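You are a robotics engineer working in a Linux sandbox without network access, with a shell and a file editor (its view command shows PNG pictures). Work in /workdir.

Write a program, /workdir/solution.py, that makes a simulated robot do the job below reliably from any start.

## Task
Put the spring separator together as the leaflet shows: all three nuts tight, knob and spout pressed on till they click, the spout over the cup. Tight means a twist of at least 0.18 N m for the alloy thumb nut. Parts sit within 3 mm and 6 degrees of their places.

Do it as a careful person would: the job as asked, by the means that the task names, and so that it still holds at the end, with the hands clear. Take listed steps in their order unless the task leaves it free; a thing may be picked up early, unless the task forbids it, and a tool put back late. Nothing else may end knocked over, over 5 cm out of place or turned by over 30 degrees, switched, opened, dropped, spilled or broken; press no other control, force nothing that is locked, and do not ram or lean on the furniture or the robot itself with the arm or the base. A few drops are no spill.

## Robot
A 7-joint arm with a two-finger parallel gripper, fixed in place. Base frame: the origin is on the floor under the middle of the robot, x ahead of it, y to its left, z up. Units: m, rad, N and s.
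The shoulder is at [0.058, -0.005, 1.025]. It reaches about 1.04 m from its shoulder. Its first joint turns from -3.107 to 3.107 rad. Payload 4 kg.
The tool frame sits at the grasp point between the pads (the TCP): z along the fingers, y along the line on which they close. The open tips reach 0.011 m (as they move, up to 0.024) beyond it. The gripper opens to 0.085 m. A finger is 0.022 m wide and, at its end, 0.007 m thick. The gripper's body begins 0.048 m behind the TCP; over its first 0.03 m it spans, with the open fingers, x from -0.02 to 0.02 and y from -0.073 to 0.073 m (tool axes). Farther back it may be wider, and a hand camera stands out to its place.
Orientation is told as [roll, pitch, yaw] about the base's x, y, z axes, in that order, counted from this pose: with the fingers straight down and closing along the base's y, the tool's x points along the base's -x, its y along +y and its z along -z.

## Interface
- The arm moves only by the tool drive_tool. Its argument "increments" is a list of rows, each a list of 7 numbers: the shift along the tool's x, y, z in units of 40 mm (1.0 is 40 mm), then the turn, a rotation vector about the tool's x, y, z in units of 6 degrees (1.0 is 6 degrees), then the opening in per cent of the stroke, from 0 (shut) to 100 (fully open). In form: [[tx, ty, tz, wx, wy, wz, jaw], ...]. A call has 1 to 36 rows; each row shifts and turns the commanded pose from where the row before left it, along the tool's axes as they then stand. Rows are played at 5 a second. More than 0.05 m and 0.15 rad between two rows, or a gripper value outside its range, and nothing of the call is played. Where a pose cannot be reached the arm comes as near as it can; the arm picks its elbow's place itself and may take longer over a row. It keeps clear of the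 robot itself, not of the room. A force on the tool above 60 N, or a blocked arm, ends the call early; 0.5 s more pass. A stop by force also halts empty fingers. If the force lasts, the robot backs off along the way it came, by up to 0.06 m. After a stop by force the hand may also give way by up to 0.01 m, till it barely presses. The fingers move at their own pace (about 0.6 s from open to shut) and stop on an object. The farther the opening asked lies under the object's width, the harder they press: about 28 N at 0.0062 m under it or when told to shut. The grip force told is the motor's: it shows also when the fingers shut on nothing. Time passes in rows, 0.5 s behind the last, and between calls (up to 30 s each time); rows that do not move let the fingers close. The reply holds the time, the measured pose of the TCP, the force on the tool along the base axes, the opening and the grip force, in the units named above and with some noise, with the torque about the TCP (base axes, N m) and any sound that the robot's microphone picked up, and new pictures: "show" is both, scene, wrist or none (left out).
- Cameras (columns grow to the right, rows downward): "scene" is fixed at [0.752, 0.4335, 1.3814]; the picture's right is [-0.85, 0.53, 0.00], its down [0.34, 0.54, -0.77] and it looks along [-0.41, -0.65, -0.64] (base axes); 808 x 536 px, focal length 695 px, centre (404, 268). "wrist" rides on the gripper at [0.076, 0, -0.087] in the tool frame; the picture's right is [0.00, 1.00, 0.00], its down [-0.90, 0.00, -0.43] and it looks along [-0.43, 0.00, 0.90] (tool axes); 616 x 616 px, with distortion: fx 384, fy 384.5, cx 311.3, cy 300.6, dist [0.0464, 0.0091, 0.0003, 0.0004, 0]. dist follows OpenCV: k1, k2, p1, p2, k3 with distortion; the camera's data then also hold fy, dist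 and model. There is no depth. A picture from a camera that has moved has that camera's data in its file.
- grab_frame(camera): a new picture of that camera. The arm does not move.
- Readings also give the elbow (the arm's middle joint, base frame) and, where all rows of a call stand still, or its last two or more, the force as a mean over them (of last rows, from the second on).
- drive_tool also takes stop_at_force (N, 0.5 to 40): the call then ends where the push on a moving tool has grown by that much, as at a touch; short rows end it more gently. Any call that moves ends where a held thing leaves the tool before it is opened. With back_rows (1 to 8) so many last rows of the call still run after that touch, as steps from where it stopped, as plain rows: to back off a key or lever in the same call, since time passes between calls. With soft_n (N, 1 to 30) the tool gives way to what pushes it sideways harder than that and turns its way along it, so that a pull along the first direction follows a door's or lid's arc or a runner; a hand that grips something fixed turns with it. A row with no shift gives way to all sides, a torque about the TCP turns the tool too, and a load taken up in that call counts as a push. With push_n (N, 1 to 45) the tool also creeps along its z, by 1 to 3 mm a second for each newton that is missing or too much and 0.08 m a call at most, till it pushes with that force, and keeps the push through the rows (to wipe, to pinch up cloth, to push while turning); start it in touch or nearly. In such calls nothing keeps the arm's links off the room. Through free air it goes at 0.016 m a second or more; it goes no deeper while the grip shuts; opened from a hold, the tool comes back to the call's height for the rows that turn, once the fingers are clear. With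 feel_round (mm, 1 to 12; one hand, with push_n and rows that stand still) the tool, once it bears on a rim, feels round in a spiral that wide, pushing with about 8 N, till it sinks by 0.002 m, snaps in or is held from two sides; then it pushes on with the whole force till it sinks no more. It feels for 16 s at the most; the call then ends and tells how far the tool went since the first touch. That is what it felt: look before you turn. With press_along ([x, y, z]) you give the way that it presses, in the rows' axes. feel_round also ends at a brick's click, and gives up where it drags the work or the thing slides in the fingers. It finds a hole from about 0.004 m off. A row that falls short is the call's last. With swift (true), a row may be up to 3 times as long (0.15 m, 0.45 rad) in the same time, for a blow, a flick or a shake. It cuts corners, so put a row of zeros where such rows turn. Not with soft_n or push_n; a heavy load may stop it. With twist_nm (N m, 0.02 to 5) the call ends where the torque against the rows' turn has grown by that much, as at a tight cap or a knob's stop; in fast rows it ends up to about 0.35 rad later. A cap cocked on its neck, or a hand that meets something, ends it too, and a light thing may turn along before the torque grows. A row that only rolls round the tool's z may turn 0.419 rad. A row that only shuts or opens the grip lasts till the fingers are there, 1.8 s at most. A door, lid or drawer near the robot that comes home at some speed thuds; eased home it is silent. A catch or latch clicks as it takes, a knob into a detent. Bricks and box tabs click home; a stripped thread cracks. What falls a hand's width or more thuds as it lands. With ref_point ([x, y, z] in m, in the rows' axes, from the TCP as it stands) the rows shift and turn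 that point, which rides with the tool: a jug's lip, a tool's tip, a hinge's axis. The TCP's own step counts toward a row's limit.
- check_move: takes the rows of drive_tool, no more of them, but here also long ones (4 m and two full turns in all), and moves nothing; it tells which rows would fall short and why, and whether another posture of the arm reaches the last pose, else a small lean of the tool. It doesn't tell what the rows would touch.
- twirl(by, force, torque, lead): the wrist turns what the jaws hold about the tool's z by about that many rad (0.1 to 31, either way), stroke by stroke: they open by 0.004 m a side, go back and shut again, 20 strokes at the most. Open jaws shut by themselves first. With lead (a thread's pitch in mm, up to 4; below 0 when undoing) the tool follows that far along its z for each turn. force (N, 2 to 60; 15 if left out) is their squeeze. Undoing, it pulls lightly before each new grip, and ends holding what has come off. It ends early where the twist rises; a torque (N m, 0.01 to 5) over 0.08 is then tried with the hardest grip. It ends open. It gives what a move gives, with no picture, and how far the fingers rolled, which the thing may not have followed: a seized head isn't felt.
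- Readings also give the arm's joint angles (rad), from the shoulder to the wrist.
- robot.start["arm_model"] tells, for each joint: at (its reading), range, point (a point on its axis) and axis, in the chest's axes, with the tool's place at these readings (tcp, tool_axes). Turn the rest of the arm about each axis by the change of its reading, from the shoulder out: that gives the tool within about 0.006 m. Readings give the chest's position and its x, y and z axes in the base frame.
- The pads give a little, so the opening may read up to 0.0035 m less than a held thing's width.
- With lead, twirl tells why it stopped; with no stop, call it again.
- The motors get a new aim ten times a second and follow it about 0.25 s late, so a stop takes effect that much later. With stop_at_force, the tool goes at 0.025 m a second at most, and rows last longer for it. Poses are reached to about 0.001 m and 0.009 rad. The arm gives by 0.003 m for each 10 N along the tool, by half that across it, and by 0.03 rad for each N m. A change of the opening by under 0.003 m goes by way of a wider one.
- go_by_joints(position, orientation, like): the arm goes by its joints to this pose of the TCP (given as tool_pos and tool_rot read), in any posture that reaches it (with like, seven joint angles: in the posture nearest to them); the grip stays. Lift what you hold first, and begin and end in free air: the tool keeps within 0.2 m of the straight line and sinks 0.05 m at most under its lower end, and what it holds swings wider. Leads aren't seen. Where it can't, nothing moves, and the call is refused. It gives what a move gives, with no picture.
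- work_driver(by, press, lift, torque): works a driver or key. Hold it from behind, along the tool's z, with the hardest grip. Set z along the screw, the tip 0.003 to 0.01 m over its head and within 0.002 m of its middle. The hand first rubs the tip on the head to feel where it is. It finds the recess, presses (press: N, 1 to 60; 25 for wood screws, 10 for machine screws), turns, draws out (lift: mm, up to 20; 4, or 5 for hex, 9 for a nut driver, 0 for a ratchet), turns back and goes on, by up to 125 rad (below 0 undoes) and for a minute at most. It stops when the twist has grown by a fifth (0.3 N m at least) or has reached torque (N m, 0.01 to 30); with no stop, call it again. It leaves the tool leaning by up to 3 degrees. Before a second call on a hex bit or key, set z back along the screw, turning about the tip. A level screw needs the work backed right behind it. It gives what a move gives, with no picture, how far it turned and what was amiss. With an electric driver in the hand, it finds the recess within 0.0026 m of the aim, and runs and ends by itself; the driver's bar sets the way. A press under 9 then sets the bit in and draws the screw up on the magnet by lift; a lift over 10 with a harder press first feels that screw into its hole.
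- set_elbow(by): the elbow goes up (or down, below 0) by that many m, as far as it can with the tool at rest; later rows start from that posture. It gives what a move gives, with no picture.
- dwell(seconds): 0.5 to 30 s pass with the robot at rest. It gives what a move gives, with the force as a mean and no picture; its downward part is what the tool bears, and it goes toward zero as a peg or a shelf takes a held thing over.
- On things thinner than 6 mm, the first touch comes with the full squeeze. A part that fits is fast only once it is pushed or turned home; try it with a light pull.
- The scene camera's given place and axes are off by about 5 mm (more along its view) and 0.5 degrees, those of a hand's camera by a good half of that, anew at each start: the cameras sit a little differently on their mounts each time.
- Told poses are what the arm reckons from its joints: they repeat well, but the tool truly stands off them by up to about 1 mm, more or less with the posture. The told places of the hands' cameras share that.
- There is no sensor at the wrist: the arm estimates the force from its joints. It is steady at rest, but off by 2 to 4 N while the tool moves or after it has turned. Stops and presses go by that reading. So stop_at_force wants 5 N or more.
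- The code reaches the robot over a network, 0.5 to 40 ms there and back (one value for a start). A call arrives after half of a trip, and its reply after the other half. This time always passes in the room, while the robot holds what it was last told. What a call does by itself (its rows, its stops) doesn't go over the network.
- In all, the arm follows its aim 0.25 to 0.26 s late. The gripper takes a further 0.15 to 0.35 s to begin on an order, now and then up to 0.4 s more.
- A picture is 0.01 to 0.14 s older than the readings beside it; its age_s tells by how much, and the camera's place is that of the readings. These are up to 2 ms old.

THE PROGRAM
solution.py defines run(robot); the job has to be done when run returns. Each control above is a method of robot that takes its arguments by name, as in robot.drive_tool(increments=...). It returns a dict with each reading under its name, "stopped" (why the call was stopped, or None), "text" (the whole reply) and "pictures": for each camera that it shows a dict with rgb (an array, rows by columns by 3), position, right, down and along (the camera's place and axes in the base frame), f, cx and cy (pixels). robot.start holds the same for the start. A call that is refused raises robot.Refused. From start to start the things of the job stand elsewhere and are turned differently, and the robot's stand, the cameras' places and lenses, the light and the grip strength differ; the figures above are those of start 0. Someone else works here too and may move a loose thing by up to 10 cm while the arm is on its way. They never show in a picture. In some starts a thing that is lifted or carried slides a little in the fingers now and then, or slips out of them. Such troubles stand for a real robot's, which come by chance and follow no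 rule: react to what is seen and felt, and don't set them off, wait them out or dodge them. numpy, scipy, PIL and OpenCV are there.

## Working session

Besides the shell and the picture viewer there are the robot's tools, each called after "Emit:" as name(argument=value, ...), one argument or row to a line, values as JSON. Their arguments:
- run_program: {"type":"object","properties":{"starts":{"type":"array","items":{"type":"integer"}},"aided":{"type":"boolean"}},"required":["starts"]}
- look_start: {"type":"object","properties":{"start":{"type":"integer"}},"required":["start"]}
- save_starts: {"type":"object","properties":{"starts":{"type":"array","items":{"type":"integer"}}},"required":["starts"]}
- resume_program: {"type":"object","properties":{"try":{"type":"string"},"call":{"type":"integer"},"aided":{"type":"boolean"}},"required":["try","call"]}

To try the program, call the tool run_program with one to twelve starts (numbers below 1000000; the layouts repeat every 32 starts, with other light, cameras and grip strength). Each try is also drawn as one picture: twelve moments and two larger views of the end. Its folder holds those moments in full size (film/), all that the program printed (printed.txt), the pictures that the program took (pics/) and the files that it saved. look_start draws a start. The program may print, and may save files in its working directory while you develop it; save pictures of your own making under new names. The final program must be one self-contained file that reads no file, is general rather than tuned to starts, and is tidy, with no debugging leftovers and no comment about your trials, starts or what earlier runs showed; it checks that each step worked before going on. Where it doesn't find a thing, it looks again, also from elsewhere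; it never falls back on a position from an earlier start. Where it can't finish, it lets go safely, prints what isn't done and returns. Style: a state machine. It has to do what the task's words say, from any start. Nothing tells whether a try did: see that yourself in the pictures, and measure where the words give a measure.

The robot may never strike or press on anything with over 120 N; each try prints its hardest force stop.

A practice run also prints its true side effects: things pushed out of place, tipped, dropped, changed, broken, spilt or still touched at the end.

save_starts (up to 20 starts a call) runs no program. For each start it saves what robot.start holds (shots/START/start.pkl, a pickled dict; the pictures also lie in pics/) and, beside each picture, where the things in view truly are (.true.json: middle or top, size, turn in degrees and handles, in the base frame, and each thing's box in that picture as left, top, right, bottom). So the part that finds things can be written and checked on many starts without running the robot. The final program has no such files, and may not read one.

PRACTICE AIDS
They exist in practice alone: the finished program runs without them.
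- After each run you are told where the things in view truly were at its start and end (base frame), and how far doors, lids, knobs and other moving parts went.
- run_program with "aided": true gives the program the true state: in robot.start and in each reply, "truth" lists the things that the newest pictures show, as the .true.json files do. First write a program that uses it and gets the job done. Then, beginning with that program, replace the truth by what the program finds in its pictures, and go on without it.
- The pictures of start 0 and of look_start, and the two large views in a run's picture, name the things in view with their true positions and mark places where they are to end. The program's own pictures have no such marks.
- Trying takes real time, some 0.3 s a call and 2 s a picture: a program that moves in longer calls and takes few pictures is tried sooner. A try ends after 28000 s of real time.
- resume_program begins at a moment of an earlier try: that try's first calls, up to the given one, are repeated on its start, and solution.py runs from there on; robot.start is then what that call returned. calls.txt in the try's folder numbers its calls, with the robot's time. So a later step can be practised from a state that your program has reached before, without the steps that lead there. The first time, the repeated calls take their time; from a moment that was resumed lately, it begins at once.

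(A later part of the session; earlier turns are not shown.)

```bash
cd /workdir && cat mk.sh && cat dev/log.py && cat dev/x_fault.py && wc -l src/*.py
```

```text
#!/bin/bash
# mk.sh fast|dev|final
cd /workdir; cat src/*.py > solution.py
if [ $1 != final ]; then echo "NO_TWIRL = $([ $1 = fast ] && echo True || echo False)" >> solution.py; cat dev/log.py >> solution.py; [ -n "$2" ] && cat $2 >> solution.py; fi
python -c "import solution"


# ---- development only
import pickle as _pk, time as _tm, sys as _sys, builtins as _bi
np.set_printoptions(precision=2, suppress=True, linewidth=200)
_LOG = []; _N = [0]; _F = [None]; _TAG = ['']
def _w(*a):
    if _F[0] is None: _F[0] = open('trace.txt', 'w')
    _bi.print(*a, file=_F[0], flush=True)
def print(*a):
    _w('PRINT', *a)
    if not str(a[0]).startswith('done'): _bi.print(*a)
_SKIP=('time_s','tool_pos','tool_rot','force','moment','gripper_width','finger_force','joint angles','elbow','chest position','chest axes','text','pictures','truth','stopped',"joints allow a turn about the tool's z of",'mean force','taken')
def _near(l, only_held=0):
    j = _JOB[0]
    if not j or not j.todo or not l.get('truth') or (only_held and j.held is None and _TAG[0] not in ('tighten', 'run_down', 'press')): return ''
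    pose = frame(l['tool_pos'], Rotation.from_euler('xyz', l['tool_rot']).as_rotvec()) @ hand_pose((0, 0, 0), np.pi)
    ts = [t for t in l['truth'] if j.step.thing.name == t['name'].split()[-1]]
    if not ts: return ''
    t = min(ts, key=lambda t: norm(np.array(t['centre']) - pose[:3, 3]))
    return f"<{(apply(inv(pose), t['centre']) * 1000).round(1)} tilt {t['tilt']}>"
class _Robot:
    def __init__(s, r):
        s.r = r; s.start = r.start; s.Refused = r.Refused; s.t0 = _tm.time(); s.truth = r.start.get('truth')
    def __getattr__(s, name):
        def call(**k):
            _N[0] += 1
            if _N[0] > 1100 or _tm.time() - s.t0 > (1500 if NO_TWIRL else 3900): raise SystemError('watchdog')
            opts = {a: (len(b) if a == 'increments' else b) for a, b in k.items() if a not in ('like', 'position', 'orientation', 'press_along')}
            try: l = getattr(s.r, name)(**k)
            except s.r.Refused as e:
                _w(_N[0], name, opts, 'REFUSED', e); _N[0] -= 1; raise
            s.truth = l.get('truth'); s.last = l
            if 'tool_pos' in l:
                _w(_N[0], name[:5], *[f'{a[:4]}={b}' for a, b in opts.items()], 't', l['time_s'], l['tool_pos'], l['tool_rot'], 'F', l['force'], 'w', l['gripper_width'], round(l['finger_force']), 'q', [round(q, 1) for q in l['joint angles'][0::2]], _near(l, 1), (l['stopped'] or '').replace('the force on the tool changed by as much as was asked', 'TOUCH').split('; the commanded')[0][:200],
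                      {a: b for a, b in l.items() if a not in _SKIP and not a.startswith('stopped')} or '')
            return l
        return call
_look = Arm.look
def _look2(self):
    v = _look(self); pic = {k: b for k, b in self.robot.last['pictures']['wrist'].items() if k != 'rgb'}; j = _JOB[0]
    _LOG.append(dict(n=_N[0], pic=pic, tool=self.pose, width=self.width, mount=self.mount, tint=self.table_tint, truth=self.robot.truth, tag=_TAG[0], held=j.held, base=j.base, part=j.part, seat=j.seat, step=len(j.mounted)))
    _pk.dump(_LOG, open('views.pkl', 'wb'))
    near = []
    for t in self.robot.truth or []:
        if j.todo and j.step.thing.name == t['name'].split()[-1] and norm(np.array(t['centre'][:2]) - self.pose[:2, 3]) < 0.055:
            near.append(f"{t['centre']} yaw {t['yaw']} tilt {t['tilt']} z {t['foot_top_z']} in tool {(apply(inv(self.pose), t['centre']) * 1000).round(1)}")
    _w(_N[0], 'LOOK', len(_LOG) - 1, 'real', round(_tm.time() - self.robot.t0), *near); return v
Arm.look = _look2
_fit = fit
def fit(view, thing, pose, *a, **k):
    p, q = _fit(view, thing, pose, *a, **k); who = _sys._getframe(1).f_code.co_name
    if who not in ('find', 'find_fallen') and len(a) < 3 or (len(a) > 2 and a[2] == (2, 2)):
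        R = _JOB[0].arm.pose[:3, :3]; _w('   FIT', who, thing.name, 'q %.2f' % q, 'd(tool)', (p[:3, 3] - pose[:3, 3]) @ R * 1000, 'deg', np.degrees(turn_of(p @ inv(pose)) @ R))
    return p, q
_JOB = [None]
_ff = find_fallen
def find_fallen(views, fallen, supports):
    t0 = _tm.time(); res = _ff(views, fallen, supports); out = []; seen = []
    for p, q in res:
        if not any(norm(fallen.middle(p) - fallen.middle(o)) < 0.005 and p[:3, 2] @ o[:3, 2] > 0.8 for o in seen):
            seen.append(p); out.append(f"{(fallen.middle(p) * 1000).round().astype(int)} t{np.degrees(tilt_of(p)):.0f} q{q:.2f}")
    _w('   FALLEN %.0fs' % (_tm.time() - t0), *out[:3], sep=' | '); return res
def _wrap(name):
    f = getattr(Job, name)
    def g(self):
        held = self.held; _TAG[0] = name; _w('==', name, self.todo[0].label if self.todo else '', 'call', _N[0]); r = f(self)
        if name == 'insert': _w('   OVER SEAT %.1f' % (((self.arm.pose @ held)[2, 3] - self.seat[2, 3]) * 1000), self.arm.clicked)
        if name == 'survey': _w('   BASE', self.base[:2, 3] * 1000, 'deg %.2f' % np.degrees(yaw_of(self.base)), 'leaflet', self.leaflet is not None and (apply(self.leaflet, (0.095, 0, 0))[:2] * 1000, round(np.degrees(yaw_of(self.leaflet)) - 90)), [(t.name, (p[:2, 3] * 1000).round().tolist()) for t, p in self.loose])
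        return r
    setattr(Job, name, g)
def _screw(self):
    self.fastened = True; self.seat = raised(self.seat, 0.006); return State.RELEASE
if NO_TWIRL: Job.tighten = Job.run_down = _screw
_fp = Job.follow_part
def _fp2(self, view):
    h = self.held; _fp(self, view)
    if h is not self.held: _w('   SLID', (self.held[:3, 3] - h[:3, 3]) * 1000, np.degrees(turn_of(self.held @ inv(h))))
Job.follow_part = _fp2
for _s in State:
    if _s is not State.DONE: _wrap(_s.name.lower())
def run(robot):
    _JOB[0] = Job(_Robot(robot)); _JOB[0].run()

CHANCE = {'collar': 0.3, 'rotor': 0.25, 'nut': 0.4, 'drum': 0.1, 'cover': 0.15, 'cup': 0.6, 'knob': 0.6, 'spout': 0.6, 'funnel': 0.6}
ORDERS = [[2, 0, 1], [8, 9], [3, 4, 10, 11]]
_follow = Arm.follow; _carry = Job.carry; _recover = Job.recover; _S = dict(rows=None, done=set())
def _follow2(self, poses, **k):
    if _S['rows'] is not None and _TAG[0] == 'carry':
        if _S['rows'] < len(poses):
            n, _S['rows'] = _S['rows'], None
            if n: _follow(self, poses[:n])
            self.grip(_JOB[0].step.opening); self.follow([self.aim] * 10); _S['check'] = True
            raise Trouble('INJECTED DROP ' + _JOB[0].step.thing.name)
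        _S['rows'] -= len(poses)
    return _follow(self, poses, **k)
def _carry2(self):
    _S['rows'] = None
    if self.step not in _S['done'] and _S['rng'].random() < CHANCE[self.step.thing.name]: _S['rows'] = int(_S['rng'].choice([0, 0, 1, 2, 3, 6, 9, 12, 15])) + 3 * self.is_from_holder()
    _S['done'].add(self.step); return _carry(self)
def _recover2(self):
    if self.setbacks > PATIENCE - 3 and self.held is None:
        print('SKIP ' + self.step.label); self.let_go(); self.todo.pop(0); self.setbacks = 0; self.seat = None; return State.SURVEY if self.todo else State.WITHDRAW
    return _recover(self)
Arm.follow = _follow2; Job.carry = _carry2; Job.recover = _recover2
def run(robot):
    _S['rng'] = np.random.default_rng(int(robot.start['pictures']['wrist']['rgb'].sum()))
    job = _JOB[0] = Job(_Robot(robot))
    if _S['rng'].random() < LATE:
        job.todo = [STEPS[i] for i in (8, 9, 3, 4, 10, 11, 5, 6, 0, 1, 2)]
        first = Job.first_state; Job.first_state = lambda s: State.WITHDRAW if s.todo and s.step is STEPS[0] else first(s)
    job.run()
LATE = 0.55
  216 src/10_geometry.py
  231 src/20_shapes.py
  285 src/30_vision.py
  147 src/40_arm.py
  731 src/50_job.py
 1610 total
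```

```bash
cd /workdir && cat src/50_job.py
```

```text
# ---------------------------------------------------------------------------- the job

class State(Enum):
    FIND_BASE = auto()
    SURVEY = auto()
    LOCATE = auto()
    EXAMINE = auto()
    GRASP = auto()
    SET_DOWN = auto()
    CARRY = auto()
    INSERT = auto()
    RUN_DOWN = auto()
    TIGHTEN = auto()
    PRESS = auto()
    RELEASE = auto()
    INSPECT = auto()
    REGRIP = auto()
    RECOVER = auto()
    WITHDRAW = auto()
    DONE = auto()


@dataclass(eq=False)
class Step:
    """One part of the leaflet. Its lengths are in mm.

    seat: the part's place on the base.
    clear, snug, rest: the heights over the seat at which the part is free of the assembly,
    at which its close fit begins, and under which it must lie before it is fastened.
    pinch, width, headings: where the finger tips take it, how wide it is there, and from where.
    then: the state that fastens it. fetched: False where an earlier step has put it in place.
    """
    label: str
    thing: Thing
    seat: tuple
    clear: float
    snug: float
    rest: float
    pinch: tuple
    width: float
    then: State = State.RELEASE
    headings: tuple = (0.0,)
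    fetched: bool = True

    @property
    def opening(self):
        return (self.width + 11) * MM

    @property
    def most_lean(self):
        return {NUT: 0, FUNNEL: 0.7, SPOUT: 1.6}.get(self.thing, 0.4)

    @property
    def settled(self):
        return (self.seat[2] + self.rest) * MM

    def seat_on(self, base):
        return base @ frame(np.array(self.seat) * MM)

    def grasps(self, slide=0.0):
        """The ways to take the part as it stands, the handiest first: (cost, lean, tool pose in its frame)."""
        ways = []
        for heading, lean in product(self.headings, np.arange(-26, 27) * 0.06):
            cost = 0.025 * abs(lean) + 0.008 * abs(np.sin(heading))
            if abs(lean) < 0.85:
                tips = hand_pose(np.array(self.pinch) * MM + 0.011 * abs(np.sin(lean)) * UP, heading)
                ways.append((cost, abs(lean), self.behind(tips @ frame((slide, 0, 0), (0, lean, 0)))))
            if self.thing is SPOUT and lean:
                x, depth, swivels = (-0.03, 0.016, [0]) if abs(lean) < 0.75 else (-0.037, 0.004, SWIVELS)
                for swivel in swivels:
                    tips = hand_pose((x, 0, SPOUT_BACK), heading) @ frame(turn=(lean, 0, 0))
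                    tips = tips @ frame(turn=(0, swivel, 0)) @ flat(0.006 * swivel, 0, depth)
                    ways.append((cost + 0.004 * abs(swivel), abs(lean), self.behind(tips)))
        return sorted(ways, key=lambda way: way[0])

    def fetching_grasps(self):
        """The ways to take the part just to put it down again, also from below: (cost, tool pose)."""
        ways = [(cost / 2 + abs(slide), grasp) for slide in (0, 0.003, -0.003, 0.006, -0.006)
                for cost, _, grasp in self.grasps(slide)]
        if self.thing in WAISTS:
            for sink, lean, slide in product((0, 0.005), np.arange(72) * np.pi / 36, np.arange(-3, 4) * 0.003):
                waist = hand_pose((WAISTS[self.thing] * MM - sink) * UP, 0) @ frame(turn=(0, lean, 0))
                ways.append((0.012 + (sink + abs(slide)) / 2, self.behind(waist @ flat(slide, 0, 0.005))))
        return sorted(ways, key=lambda way: way[0])

    def behind(self, tips):
        """The tool pose that has the finger tips, shut on the part, at this pose."""
        return tips @ flat(z=-tip_depth(self.width * MM))

    def rest_for(self, grasp):
        """The best way to put the part down from this grasp, upright if it can be: (merit, pose).
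        Where the hand reaches lower than the part, the pose is that much over the level 0."""
        options = []
        spin = flat(yaw=0 if self.thing.period else np.arctan2(grasp[0, 1], grasp[1, 1]))
        for rest in FALLEN[self.thing].rests @ spin:
            tool = rest @ grasp
            fall, lean = max(hang(tool, self.width * MM) - tool[2, 3] + 0.0015, 0), np.pi - tilt_of(tool)
            if fall < 0.007 and lean < 1:
                options.append((-0.03 * tilt_of(rest) - 2 * fall - 0.1 * max(lean - 0.7, 0) ** 2,
                                raised(rest, fall)))
        return best_of(options)


BOTH_WAYS = (0.0, np.pi)
STEPS = [
    Step("collar on the spindle", COLLAR, (0, 0, 62), 41, 30, 4, (0, 0, 1.8), 24),
    Step("rotor on the spindle", ROTOR, (0, 0, 72), 31, 20, 4, (0, 0, 11.3), 23),
    Step("nut on the spindle", NUT, (0, 0, 92), 11, 11, 9, (0, 0, 3), 26, State.TIGHTEN),
    Step("drum in its ring", DRUM, (0, 0, 62), 45, 7, 3.5, (0, 39.8, 45), 4, headings=BOTH_WAYS),
    Step("cover on the posts", COVER, (0, 0, 127), 19, 19, 3, (16, 0, 8.5), 32,
         headings=tuple(np.arange(24) * np.pi / 12)),
    # One post nut tightened alone would tip the cover, so the first waits for the second.
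    Step("nut on the left post", NUT, (0, 60, 133), 13, 13, 10, (0, 0, 3), 26, State.RUN_DOWN),
    Step("nut on the right post", NUT, (0, -60, 133), 13, 13, 10, (0, 0, 3), 26, State.TIGHTEN),
    Step("left post nut tight", NUT, (0, 60, 133), 13, 13, 10, (0, 0, 3), 26, State.TIGHTEN,
         fetched=False),
    Step("cup in its ring", CUP, (-95, 0, 12), 8, 8, 3.5, (0, 0, 48), 52),
    Step("knob on its peg", KNOB, (-100, -53, 12), 12, 12, 5, (0, 0, 5), 22, State.PRESS),
    Step("spout in the cover", SPOUT, (-23, 0, 115), 12, 12, 5, (-6, 0, 33), 18, State.PRESS, BOTH_WAYS),
    Step("funnel in the cover", FUNNEL, (16, 0, 129), 16, 16, 4, (0, 0, 44), 56)]

SPOUT_BACK = 0.051
SWIVELS = (0, 0.35, -0.35, 0.7, -0.7)
WAISTS = {COLLAR: 5, NUT: 9, KNOB: 8, CUP: 46, FUNNEL: 49}
SAFE_LEVEL = TABLE + 0.2
NUT_TORQUE, NUT_PITCH = 0.26, 1.0
FREE_THREAD = 34.0
TORQUE_REACHED = "rose to the torque"
TURN_STEP = np.pi / 12
SURE = 0.7
PATIENCE = 10


def best_of(options):
    """Of pairs (merit, choice), the one with the highest merit; (None, None) if none has any."""
    return max((option for option in options if option[0] is not None),
               key=lambda option: option[0], default=(None, None))


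def symmetries(thing):
    return np.arange(0, 2 * np.pi - 1e-6, thing.period or TURN_STEP)


def top_near(points, spot, radius):
    """The level of the highest of the points that lie within this radius of a spot, or the table's."""
    return points[norm(points[:, :2] - spot[:2], axis=1) < radius, 2].max(initial=TABLE)


def at_least(pose, level):
    return raised(pose, max(0.0, level - pose[2, 3]))


class Job:
    """Each state is a method of the same name that gives the next state."""

    def __init__(self, robot):
        self.robot, self.arm = robot, Arm(robot)
        self.todo, self.mounted = list(STEPS), []
        self.base = self.leaflet = self.holder = None
        self.overview, self.loose = [], []
        self.astray, self.spots = set(), []
        self.part = self.grasp_pose = self.held = self.seat = self.seat_pose = None
        self.direct, self.fastened = True, False
        self.setbacks = 0

    def run(self):
        state = State.FIND_BASE
        while state is not State.DONE:
            try:
                state = getattr(self, state.name.lower())()
            except (Trouble, self.robot.Refused) as trouble:
                print(f"{state.name.lower()}: {trouble}")
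                self.setbacks += 1
                state = State.DONE if state is State.WITHDRAW else State.RECOVER
        print("Not done: " + ", ".join(step.label for step in self.todo) if self.todo
              else "The separator is put together.")

    @property
    def step(self):
        return self.todo[0]

    def first_state(self):
        """The state with which the step at hand begins."""
        if not self.todo:
            return State.WITHDRAW
        return State.LOCATE if self.step.fetched else State.REGRIP

    def again(self, state):
        """Counts a setback, and goes back to this state unless there have been too many."""
        self.setbacks += 1
        return state if self.setbacks <= PATIENCE else State.WITHDRAW

    # ------------------------------------------------------------------------ what is where

    def assembly(self):
        """The base and what is mounted on it, as convex blocks in the room."""
        things = [(BASE, self.base)] + [(step.thing, step.seat_on(self.base)) for step in self.mounted]
        return [apply(pose, block) for thing, pose in things for block in thing.body]

    def obstacles(self):
        points = self.assembly() + [ROBOT_COLUMN]
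        points += [thing.points(pose) for thing, pose in self.loose if pose is not self.part]
        if self.leaflet is not None:
            points.append(LEAFLET.points(self.leaflet))
        if self.holder is not None:
            points.append(apply(self.holder, HOLDER_BODY))
        return np.vstack(points)

    def is_from_holder(self):
        return self.step.thing in (SPOUT, FUNNEL) and self.step.thing not in self.astray

    def wanted(self, kind):
        return sum(step.thing is kind and step.fetched for step in self.todo)

    def places_of(self, kind):
        return [pose for thing, pose in self.loose if thing is kind]

    def is_in_area(self, points):
        """Whether these points lie near enough to the base, and not behind the leaflet."""
        near = norm(points[..., :2] - self.base[:2, 3], axis=-1) < 0.65
        if self.leaflet is None:
            return near
        x, y, _ = np.moveaxis(apply(inv(self.leaflet), points), -1, 0)
        return near & ((x < 0) | (np.abs(y) > 0.21 + x / 2))

    def is_plausible(self, thing, pose):
        if not self.is_in_area(pose[:3, 3]):
            return False
        if thing is SPOUT:
            return any(gap(pose @ flat(0.075), funnel) < 0.02 for funnel in self.places_of(FUNNEL))
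        return not (thing is KNOB and any(gap(pose, spout @ flat(x)) < 0.028
                                          for spout in self.places_of(SPOUT) for x in (0, -0.036, -0.072)))

    def take_stock(self, views, span):
        """Notes the loose parts that these views show, and gives them as (thing, pose)."""
        views = [view.without(self.assembly(), frame()) for view in views]
        seen = []
        for kind in dict.fromkeys(step.thing for step in reversed(self.todo) if step.fetched):
            sightings = [sighting for view in views
                         for sighting in find(view, kind, view.on_level(view.lens[:2, 2], TABLE), span)]
            fresh = [pose for pose, quality in sorted(sightings, key=lambda sighting: -sighting[1])
                     if quality > SURE and self.is_plausible(kind, pose)]
            poses = []
            for pose in fresh + self.places_of(kind):
                if len(poses) < self.wanted(kind) and all(gap(pose, other) > 0.02 for other in poses):
                    poses.append(pose)
            self.loose = [entry for entry in self.loose if entry[0] is not kind]
            self.loose += [(kind, pose) for pose in poses]
            seen += [(kind, pose) for pose in poses if any(pose is new for new in fresh)]
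            if kind is SPOUT and fresh:
                self.holder = fresh[0]
        return seen

    def likely_spots(self, count):
        """Where to look for a missing part: first where its colour shows, then round the base."""
        thing, step = self.step.thing, 0.004
        grid = level_grid(self.base[:3, 3], 0.65, step, TABLE + 0.012)
        known = self.assembly() + [other.points(pose) for other, pose in self.loose]
        own, table = seen_from_above([view.without(known, frame()) for view in self.overview], thing, grid)
        score = (cv2.blur(own, (4, 4)) * cv2.blur(table, (25, 25)) * self.is_in_area(grid)
                 - 0.4 * norm(grid - self.step.seat_on(self.base)[:3, 3], axis=2))
        score[np.abs(norm(grid[..., :2] - SHOULDER[:2], axis=2) - 0.56) > 0.36] = -1
        spots = []
        for _ in range(count):
            spots.append(grid[np.unravel_index(score.argmax(), score.shape)])
            score[norm(grid - spots[-1], axis=2) < 0.07] = -1
        return spots

    def supports(self, spot):
        """The points round a spot on which a dropped part may lie."""
        seat, obstacles = self.step.seat_on(self.base)[:3, 3], self.obstacles()
        points = [(*cell[:2], top_near(obstacles, cell, 0.006))
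                  for cell in level_grid(spot, 0.075, 0.015, TABLE).reshape(-1, 3)]
        points = np.vstack([points, seat + np.outer((0, 0.01, 0.02, 0.03), UP)])
        return points[norm(points[:, :2] - spot[:2], axis=1) < 0.075]

    def look_for_base(self, views, near, span):
        return best_of((quality, pose) for view in views for pose, quality in find(view, BASE, near, span)
                       if quality > 0.5)[1]

    # ------------------------------------------------------------------------ planning

    def best_turn(self, place, grasp, obstacles, least=0.002):
        """Of the alike ways for the part to stand at a place, the best for a grasp, with its merit."""
        poses = [place @ flat(yaw=yaw) for yaw in symmetries(self.step.thing)]
        return best_of((merit(pose @ grasp, self.step.opening, obstacles, least), pose) for pose in poses)

    def mounting_grasp(self):
        """The best tool pose to take the part so that the hand has room at its seat too, or None."""
        step, obstacles = self.step, self.obstacles()
        best, choice = -np.inf, None
        for cost, lean, grasp in step.grasps():
            if lean <= step.most_lean and 2 * AMPLE - cost > best:
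                here, part = self.best_turn(self.part, grasp, obstacles)
                there = None if here is None else self.best_turn(step.seat_on(self.base), grasp, obstacles)[0]
                if there is not None and here + there - cost > best:
                    best, choice = here + there - cost, part @ grasp
        return choice

    def fetching_grasp(self):
        """The best tool pose to take the part from an awkward spot or to turn it upright, or None."""
        step, obstacles = self.step, self.obstacles()
        best, choice = -np.inf, None
        for cost, grasp in step.fetching_grasps():
            there, _ = step.rest_for(grasp)
            if there is not None and not self.is_from_holder() and AMPLE + there - cost > best:
                here, part = self.best_turn(self.part, grasp, obstacles, -0.002)
                if here is not None and here + there - cost > best:
                    best, choice = here + there - cost, part @ grasp
        return choice

    def plan_grasp(self, places):
        """Picks one of these alike parts and a grasp, if it can be one that serves to mount it."""
        for self.direct, plan in ((True, self.mounting_grasp), (False, self.fetching_grasp)):
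            for self.part in places:
                self.grasp_pose = plan()
                if self.grasp_pose is not None:
                    return
        raise Trouble(f"the hand cannot get at the {self.step.thing.name}")

    def free_places(self):
< truncated lines 324-426 >
...    slides = [pinch @ frame((0, 0, z), (0, tilt, 0)) @ inv(pinch)
                  for z in (0, 0.003, 0.006, 0.009) for tilt in (-0.2, -0.1, 0, 0.1, 0.2)]
        fits = [fit([view], thing, slide @ tool @ self.held, IN_FINGERS, pinch, (5, 3, 2), any_tone=True)
                for slide in slides if unmoved < 0.8]
        quality, pose = best_of((quality, pose) for pose, quality in fits if quality > max(unmoved + 0.2, SURE))
        if pose is not None:
            self.held = inv(tool) @ pose

    def height_over(self, place):
        return ((self.arm.pose @ self.held)[2, 3] - place[2, 3]) / MM

    def put(self, place, snug, rest):
        """Lowers the held part onto a place; where it lands on a rim, it feels for the way in."""
        arm = self.arm
        if not arm.lower((self.height_over(place) - snug - 2) * MM, stride=0.004):
            arm.settle(raised(place @ inv(self.held), (snug + 2) * MM), self.held[:3, 3])
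            self.check_hold()
            arm.lower((snug + 4) * MM)
        for spiral in (2, 3, 4, None):
            self.check_hold()
            if self.height_over(place) < rest or arm.clicked:
                return
            view = arm.look()
            self.follow_part(view)
            if self.height_over(place) < rest or self.is_seen_at(view, place):
                return
            if spiral:
                arm.push(8, feel_round=spiral)
                arm.lower(max(self.height_over(place) + 1, 1) * MM)
        raise Trouble(f"the {self.step.thing.name} does not go into its place")

    def turn_nut(self, angle):
        """Turns the nut by this angle or till it stops, and gives the reason of a stop.
        Between spells the finger tips are centred anew, clear of what lies under the nut."""
        arm, spell = self.arm, 6.3
        middle = raised(self.seat, 0.007 + tip_depth(self.step.width * MM))[:3, 3]
        for _ in range(8):
            stop, rolled = arm.twirl(min(angle, spell), NUT_TORQUE, NUT_PITCH)
            off_end = -np.clip(arm.joints[6], -0.8, 0.8)
            arm.follow([hand_pose(middle, yaw_of(arm.pose) + turn) for turn in np.linspace(0, off_end, 8)])
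            angle, spell = angle - rolled, 12.5
            if stop or angle < 1:
                break
        return stop

    def let_go(self):
        arm = self.arm
        arm.grip(max(arm.jaw, self.step.opening))
        self.held = None
        self.rise(way_out(arm.aim))

    # ------------------------------------------------------------------------ the states

    def find_base(self):
        """Finds the base from outside, else by looking round, and then from above."""
        arm = self.arm
        arm.jaw = STROKE
        around = [np.array([0.58 * np.cos(a), 0.58 * np.sin(a), TABLE]) for a in (0, 0.7, -0.7, 1.4, -1.4)]
        spots = blue_spots(arm.look_from_outside())[:2] + around
        for spot in spots:
            spot = np.array([spot[0], spot[1], TABLE])
            arm.jump(watching(spot, bearing(spot)))
            arm.grip(STROKE)
            view = arm.look()
            self.base = self.look_for_base([view], spot, 0.35)
            if self.base is not None:
                beside = view.project(apply(self.base, BASE.around[:, :3]))
                colours = sample(view.colours, beside)[sample(view.clear, beside) > 0.99]
                arm.table_tint = (view.table + np.median(colours, axis=0))[:2]
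                return State.SURVEY
        raise Trouble("the base is not to be seen")

    def survey(self):
        """Looks over the table round the base, measures the base closely, and notes all parts."""
        arm, views, tools = self.arm, [], []
        arm.jaw = STROKE
        sway = 0.04 * np.array([np.sin(2 * self.setbacks), np.sin(3 * self.setbacks), 0])
        poses = [watching(apply(self.base, (x, y, 0) + sway), yaw_of(self.base), lean=lean)
                 for x, y, lean in ((-0.13, 0.16, 0.3), (0.13, 0.16, 0.45),
                                    (0.13, -0.22, 0.45), (-0.13, -0.24, 0.3))]
        over = apply(self.base, (-0.02, 0, 0.23 if self.mounted else 0.185))
        poses += [hand_pose(over, bearing(over) + twist) @ flat(-0.02, side)
                  for twist, side in ((-2.3, 0.05), (-0.8, -0.05), (0.8, 0.05), (2.3, -0.05))]
        for pose in poses:
            self.travel(pose) if len(views) in (0, 4) else arm.move(pose)
            views.append(arm.look())
            tools.append(arm.pose)
        hiding = self.assembly()[len(BASE.body):]
        plain = [view.without(hiding, frame()) for view in views]
        rough = self.look_for_base(plain[:4], self.base[:3, 3], 0.12) if self.overview else None
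        base, mount, quality = calibrate(plain, tools, self.base if rough is None else rough, arm.mount)
        if quality < 0.5:
            self.base = self.base if self.overview else None
            raise Trouble("the base is not where it was")
        if not self.mounted or norm(BASE.points(base) - BASE.points(self.base), axis=1).mean() > 0.0007:
            if self.seat is not None:
                self.seat, self.seat_pose = (base @ inv(self.base) @ pose for pose in (self.seat, self.seat_pose))
            self.base, arm.mount = base, mount
        for view, tool in zip(views, tools):
            view.camera = tool @ arm.mount
        self.overview = views[:4]
        leaflets = patches(self.overview, LEAFLET, apply(self.base, (0.22, 0, 0)), 0.2,
                           yaw_of(self.base) + np.arange(-0.6, 0.6, 0.02), 1)
        self.leaflet = leaflets[0] if leaflets else None
        self.loose = []
        self.take_stock(self.overview, 0.4)
        missing = len(self.places_of(self.step.thing)) < self.wanted(self.step.thing)
        if missing and self.seat is not None and self.is_on_seat():
            return State.INSPECT
        return self.first_state()

    def locate(self):
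        """Brings the hand over the next part, till a close view shows it where the plan has it."""
        thing, arm = self.step.thing, self.arm
        places = sorted(self.places_of(thing), key=lambda pose: gap(pose, self.base))
        if not places and self.setbacks < 2 and thing not in self.astray:
            raise Trouble(f"the {thing.name} is not to be seen")
        if not places or thing in self.astray:
            self.spots = self.likely_spots(12) if len(places) < self.wanted(thing) else []
            self.spots += [FALLEN[thing].middle(pose) for pose in places]
            return State.EXAMINE
        self.plan_grasp(places)
        for _ in range(4):
            hover = raised(self.grasp_pose, 0.08)
            arm.jaw = max(self.step.opening, 0.06)
            self.travel(hover)
            places = [pose for kind, pose in self.take_stock([arm.look()], 0.16) if kind is thing]
            if not places:
                self.loose = []
                raise Trouble(f"the {thing.name} is not where it was")
            self.plan_grasp([min(places, key=lambda pose: gap(pose, self.part))])
            change = inv(hover) @ raised(self.grasp_pose, 0.08)
            if norm(change[:3, 3]) < 0.015 and norm(turn_of(change)) < 0.4:
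                return State.GRASP
        raise Trouble(f"the {thing.name} does not stay in one place")

    def examine(self):
        """Looks at the next spot from three sides for a part that may lie in any way."""
        arm, thing, fallen = self.arm, self.step.thing, FALLEN[self.step.thing]
        if not self.spots:
            self.loose, self.setbacks = [], self.setbacks + 2
            raise Trouble(f"the {thing.name} is not to be found")
        spot, views = self.spots.pop(0), []
        over = (*spot[:2], max(TABLE + 0.11, top_near(self.obstacles(), spot, 0.1) + 0.06))
        arm.jaw = STROKE
        for twist in (-1.9, 0, 1.9):
            pose = hand_pose(over, bearing(over) + twist)
            arm.move(pose) if views else self.travel(pose)
            views.append(arm.look())
        others = [step.seat_on(self.base) for step in self.mounted if step.thing is thing]
        others += [pose for pose in self.places_of(thing) if norm(fallen.middle(pose) - spot) > MM]
        sightings = [(pose, quality) for pose, quality in find_fallen(views, fallen, self.supports(spot))
                     if quality > 0.6 and all(norm(fallen.middle(pose) - fallen.middle(other)) > 0.014
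                                              for other in others)]
        if not sightings:
            return State.EXAMINE
        part = levelled(views, fallen, *sightings[0])
        if gap(part, self.step.seat_on(self.base)) < 0.002 and part[2, 3] < TABLE + self.step.settled:
            return State.REGRIP
        self.astray.add(thing)
        self.loose = [(kind, pose) for kind, pose in self.loose
                      if kind is not thing or any(pose is other for other in others)] + [(thing, part)]
        if norm((fallen.middle(part) - spot)[:2]) > 0.03:
            self.spots.insert(0, fallen.middle(part))
            return self.again(State.EXAMINE)
        self.plan_grasp([part])
        arm.jaw = self.step.opening
        self.travel(raised(self.grasp_pose, 0.07, way_out(self.grasp_pose)))
        return State.GRASP

    def grasp(self):
        """Lowers the open fingers round the part, looks that it is still there, and takes it."""
        step, arm = self.step, self.arm
        self.seat, self.fastened, arm.clicked = None, False, False
        arm.jaw, up = step.opening, way_out(self.grasp_pose)
        arm.move(raised(self.grasp_pose, 0.07, up), raised(self.grasp_pose, 0.04, up), stride=0.015)
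        arm.settle(raised(self.grasp_pose, 0.04, up), tolerance=0.001)
        if arm.lower(0.04, 0.005, up) and arm.pose[2, 3] > self.grasp_pose[2, 3] + 0.002:
            raise Trouble(f"the fingers met something over the {step.thing.name}")
        arm.settle(self.grasp_pose, tolerance=0.0006)
        if step.thing not in self.astray and not self.is_out_of_sight(self.part):
            pose, quality = fit([arm.look()], step.thing, self.part, reaches=(8, 4, 2))
            if quality < 0.5 or gap(pose, self.part) > 0.003:
                raise Trouble(f"the {step.thing.name} is not between the fingers")
        arm.grip(0)
        self.check_hold()
        self.loose = [entry for entry in self.loose if entry[1] is not self.part]
        sideways = arm.pose[:3, 1] @ (arm.pose[:3, 3] - self.grasp_pose[:3, 3])
        self.held = flat(y=sideways) @ inv(arm.pose) @ self.part
        self.rise()
        self.check_hold()
        return State.CARRY if self.direct else State.SET_DOWN

    def set_down(self):
        """Puts the held part where it can be taken anew: in its holder, or on the open table."""
        thing, arm = self.step.thing, self.arm
        if self.is_from_holder():
            place = self.part
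            self.travel(raised(place @ inv(self.held), 0.03))
            self.put(place, 12, 8)
        else:
            place = self.go_over_free_place()
            arm.move(raised(place @ inv(self.held), 0.025))
            arm.lower(0.025)
        self.let_go()
        self.loose.append((thing, place))
        return self.again(State.LOCATE if self.seat is None else State.SURVEY)

    def carry(self):
        """Brings the part over its seat, and looks how it sits in the fingers."""
        step = self.step
        _, self.seat = self.best_turn(step.seat_on(self.base), inv(self.held), self.obstacles(), -0.002)
        if self.seat is None:
            raise Trouble(f"the hand has no room to mount the {step.thing.name}")
        self.seat_pose = self.seat @ inv(self.held)
        self.travel(raised(self.seat_pose, (step.clear + 14) * MM))
        self.check_hold()
        self.follow_part(self.arm.look())
        self.arm.move(raised(self.seat @ inv(self.held), (step.clear + 8) * MM), stride=0.005)
        return State.INSERT

    def insert(self):
        self.put(self.seat, self.step.snug, self.step.rest)
        self.held = None
        return self.step.then

    def run_down(self):
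        """Turns the nut down till it is just short of bearing."""
        stop = self.turn_nut(FREE_THREAD)
        self.fastened = not stop or TORQUE_REACHED in stop
        return State.RELEASE

    def tighten(self):
        """Turns the nut till the wrist feels the torque."""
        self.fastened = TORQUE_REACHED in (self.turn_nut(2 * FREE_THREAD) or "")
        return State.RELEASE

    def press(self):
        """Presses the part on, harder each time, till it clicks."""
        for force in (8, 14, 20):
            if not self.arm.clicked:
                self.arm.push(force)
        return State.RELEASE

    def release(self):
        self.let_go()
        return State.INSPECT

    def inspect(self):
        """Looks whether the part is on its seat; if it is also fastened, its step is done."""
        step = self.step
        if not self.is_on_seat():
            raise Trouble(f"the {step.thing.name} is not on its seat")
        if not {State.RELEASE: True, State.PRESS: self.arm.clicked}.get(step.then, self.fastened):
            return self.again(State.REGRIP)
        print(f"done: {step.label}")
        self.mounted.append(self.todo.pop(0))
        self.seat, self.fastened, self.setbacks = None, False, 0
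        return self.first_state()

    def regrip(self):
        """Takes hold of a part that is on its seat but not yet fastened."""
        step, arm = self.step, self.arm
        self.seat = self.part = step.seat_on(self.base)
        self.seat_pose = self.mounting_grasp()
        if self.seat_pose is None:
            self.seat = None
            raise Trouble(f"the hand cannot get at the {step.thing.name}")
        arm.jaw = step.opening
        self.travel(raised(self.seat_pose, 0.04))
        arm.lower(0.036, stride=0.005)
        arm.settle(raised(self.seat_pose, 0.004), tolerance=0.0005)
        arm.grip(0)
        self.check_hold()
        return step.then

    def recover(self):
        """Frees the hand and starts the step anew, or gives up after too many setbacks."""
        holding = self.held is not None and self.holds_part()
        if self.setbacks > PATIENCE + holding:
            return State.WITHDRAW
        if self.base is None:
            return State.FIND_BASE
        if self.arm.is_wound_up():
            self.unwind()
        if holding:
            self.rise()
            return State.SET_DOWN
        if self.held is not None:
            self.astray.add(self.step.thing)
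        self.let_go()
        known = len(self.places_of(self.step.thing))
        return State.LOCATE if 0 < known == self.wanted(self.step.thing) else State.SURVEY

    def withdraw(self):
        """Lays down what the hand may still hold, and lifts it clear of everything."""
        arm = self.arm
        if self.held is not None:
            arm.lower(arm.pose[2, 3] - TABLE - 0.025, stride=0.004)
            self.let_go()
        arm.move(at_least(arm.aim, SAFE_LEVEL + 0.12))
        return State.DONE


def run(robot):
    Job(robot).run()
```

```bash
cd /workdir && sed -n 322,428p src/50_job.py; sed -i "s/\*out\[:3\], sep=' | ')/' | '.join(out[:3]))/" dev/log.py && ./mk.sh fast dev/x_fault.py; cat dev/story.py
```

```text
    def free_places(self):
        """Poses on the open table at which the held part can be put down, the nearest first."""
        step, obstacles, grasp = self.step, self.obstacles(), inv(self.held)
        _, rest = step.rest_for(grasp)
        if rest is None:
            return
        radius = norm(FALLEN[step.thing].points(rest)[:, :2], axis=1).max()
        spots = apply(self.base, corners(np.arange(-0.3, 0.15, 0.02), np.arange(-0.44, 0.4, 0.02), [0]))
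        room = np.array([norm(obstacles[:, :2] - spot[:2], axis=1).min() for spot in spots]) - radius
        worth = 8 * np.minimum(room, 0.06) - norm(spots[:, :2] - self.arm.pose[:2, 3], axis=1)
        yaws = yaw_of(self.base) + TURN_STEP * (np.arange(-8, 9) if step.thing is COVER else np.arange(24))

        def handiness(place, spot):
            """A part that is laid on its side has to be taken again, leaning over from its top."""
            tools, top = [place @ grasp], place[:3, 2]
            if abs(top[2]) < 0.5:
                over = hand_pose(spot + 0.04 * UP, np.arctan2(-top[1], -top[0]))
                tools.append(turned(over, 0.85 * unit(np.cross(UP, top)), spot + 0.02 * UP))
            merits = [merit(tool, step.opening, obstacles) for tool in tools]
            return None if None in merits else sum(merits)

        for index in np.argsort(-worth):
            spot = spots[index]
            if (room[index] > 0.02 and 0.33 < norm(spot[:2] - SHOULDER[:2]) < 0.68
                    and any(bareness(view, spot, radius + 0.025)[0] > 0.95 for view in self.overview)):
                places = [flat(*spot, yaw) @ rest for yaw in yaws]
                _, place = best_of((handiness(place, spot), place) for place in places)
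                if place is not None:
                    yield place, spot, radius

    # ------------------------------------------------------------------------ moves

    def travel_level(self, goal):
        depths = [0.025, hang(self.arm.aim, self.arm.jaw), hang(goal, self.arm.jaw)]
        if self.held is not None:
            depths.append(self.step.thing.points(self.held)[:, 2].max())
        return SAFE_LEVEL + max(depths)

    def rise(self, up=UP):
        self.arm.move(raised(self.arm.aim, 0.03, up), stride=0.008)

    def unwind(self):
        """Brings the arm back into its plain posture, high over the table."""
        arm = self.arm
        high = leaned_into_reach(at_least(arm.pose, TABLE + 0.4))
        arm.aim = arm.pose
        arm.follow(arm.path(arm.pose, high, 0.02))
        arm.jump(high)

    def travel(self, goal):
        """Goes to the goal over all that stands on the table."""
        arm, level = self.arm, self.travel_level(goal)
        if arm.aim[2, 3] < level - 0.005:
            arm.move(at_least(arm.aim, level))
        arm.move(at_least(goal, level))
        if arm.is_wound_up():
            self.unwind()
        if not arm.is_at(goal):
            arm.move(goal)

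    def go_over_free_place(self):
        """Carries the part over a place that a fresh look shows to be free, and gives that place."""
        thing, arm = self.step.thing, self.arm
        for place, spot, radius in islice(self.free_places(), 0, 40, 8):
            self.travel(raised(place @ inv(self.held), 0.15))
            view = arm.look().without(thing.body, arm.pose @ self.held)
            if bareness(view, spot, radius + 0.01)[1] < 0.1:
                return place
        raise Trouble(f"there is no room to put the {thing.name} down")

    def holds_part(self):
        return self.arm.jaw == 0 and abs(self.arm.width / MM - self.step.width) < min(4, self.step.width / 2)

    def check_hold(self):
        if not self.holds_part():
            raise Trouble(f"the {self.step.thing.name} is not in the fingers")

    def is_out_of_sight(self, part):
        """Whether something stands between the wrist camera and the part."""
        eye, middle = (self.arm.pose @ self.arm.mount)[:3, 3], self.step.thing.points(part).mean(axis=0)
        obstacles = self.obstacles()
        return any(top_near(obstacles, point, 0.012) > point[2] for point in np.linspace(middle, eye, 14))

    def is_seen_at(self, view, place):
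        pose, quality = fit([view], self.step.thing, place, STANDING / 10, reaches=(4, 2), any_tone=True)
        return quality > 0.55 and gap(pose, place) < 0.0025

    def is_on_seat(self):
        """Looks whether the part is on its seat, from a second side if need be."""
        arm = self.arm
        arm.jaw = max(self.step.opening, 0.06)
        for height, turn in ((0.07, 0), (0.12, -0.8 * np.sign(lean_and_twist(self.seat_pose)[1]))):
            goal = turned(raised(self.seat_pose, height, way_out(self.seat_pose)), turn * UP)
            self.travel(goal) if turn or gap(goal, arm.pose) > 0.045 else arm.move(goal)
            if self.is_seen_at(arm.look(), self.seat):
                return True
        return False

    def follow_part(self, view):
        """Sees whether the part has slid in the fingers, and if so, where it sits now."""
        thing, tool = self.step.thing, self.arm.pose
        pinch = tool @ flat(z=tip_depth(self.arm.width) - 0.005)
        _, unmoved = fit([view], thing, tool @ self.held, IN_FINGERS / 10, pinch, (2, 2), any_tone=True)
        slides = [pinch @ frame((0, 0, z), (0, tilt, 0)) @ inv(pinch)
                  for z in (0, 0.003, 0.006, 0.009) for tilt in (-0.2, -0.1, 0, 0.1, 0.2)]
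        fits = [fit([view], thing, slide @ tool @ self.held, IN_FINGERS, pinch, (5, 3, 2), any_tone=True)
import sys,glob,re
for f in sorted(glob.glob(f'/workdir/runs/{sys.argv[1]}_start*/trace.txt'),key=lambda p:int(p.split('start')[1].split('/')[0])):
    s=f.split('start')[1].split('/')[0]
    if sys.argv[2:] and s not in sys.argv[2:]: continue
    out=[];call=0
    for l in open(f):
        if l[0].isdigit(): call=l.split()[0]
        if l.startswith('PRINT done'): out.append('+'+l.split()[2])
        elif l.startswith('PRINT'): out.append(f"[{call} "+l[6:].strip().replace('the ','').replace('carry: INJECTED ','')[:48]+']')
        elif l.startswith('== set_down'): out.append('SD')
        elif l.startswith('== regrip'): out.append('RG')
        elif 'FALLEN' in l:
            m=re.search(r'(\d+)\] t(\d+) q(\S+)',l); out.append(f'(z{int(m[1])-730} t{m[2]} q{m[3][1:]})' if m and float(m[3])>0.55 else '.')
    print(s,' '.join(out).replace('. ','.'))
```

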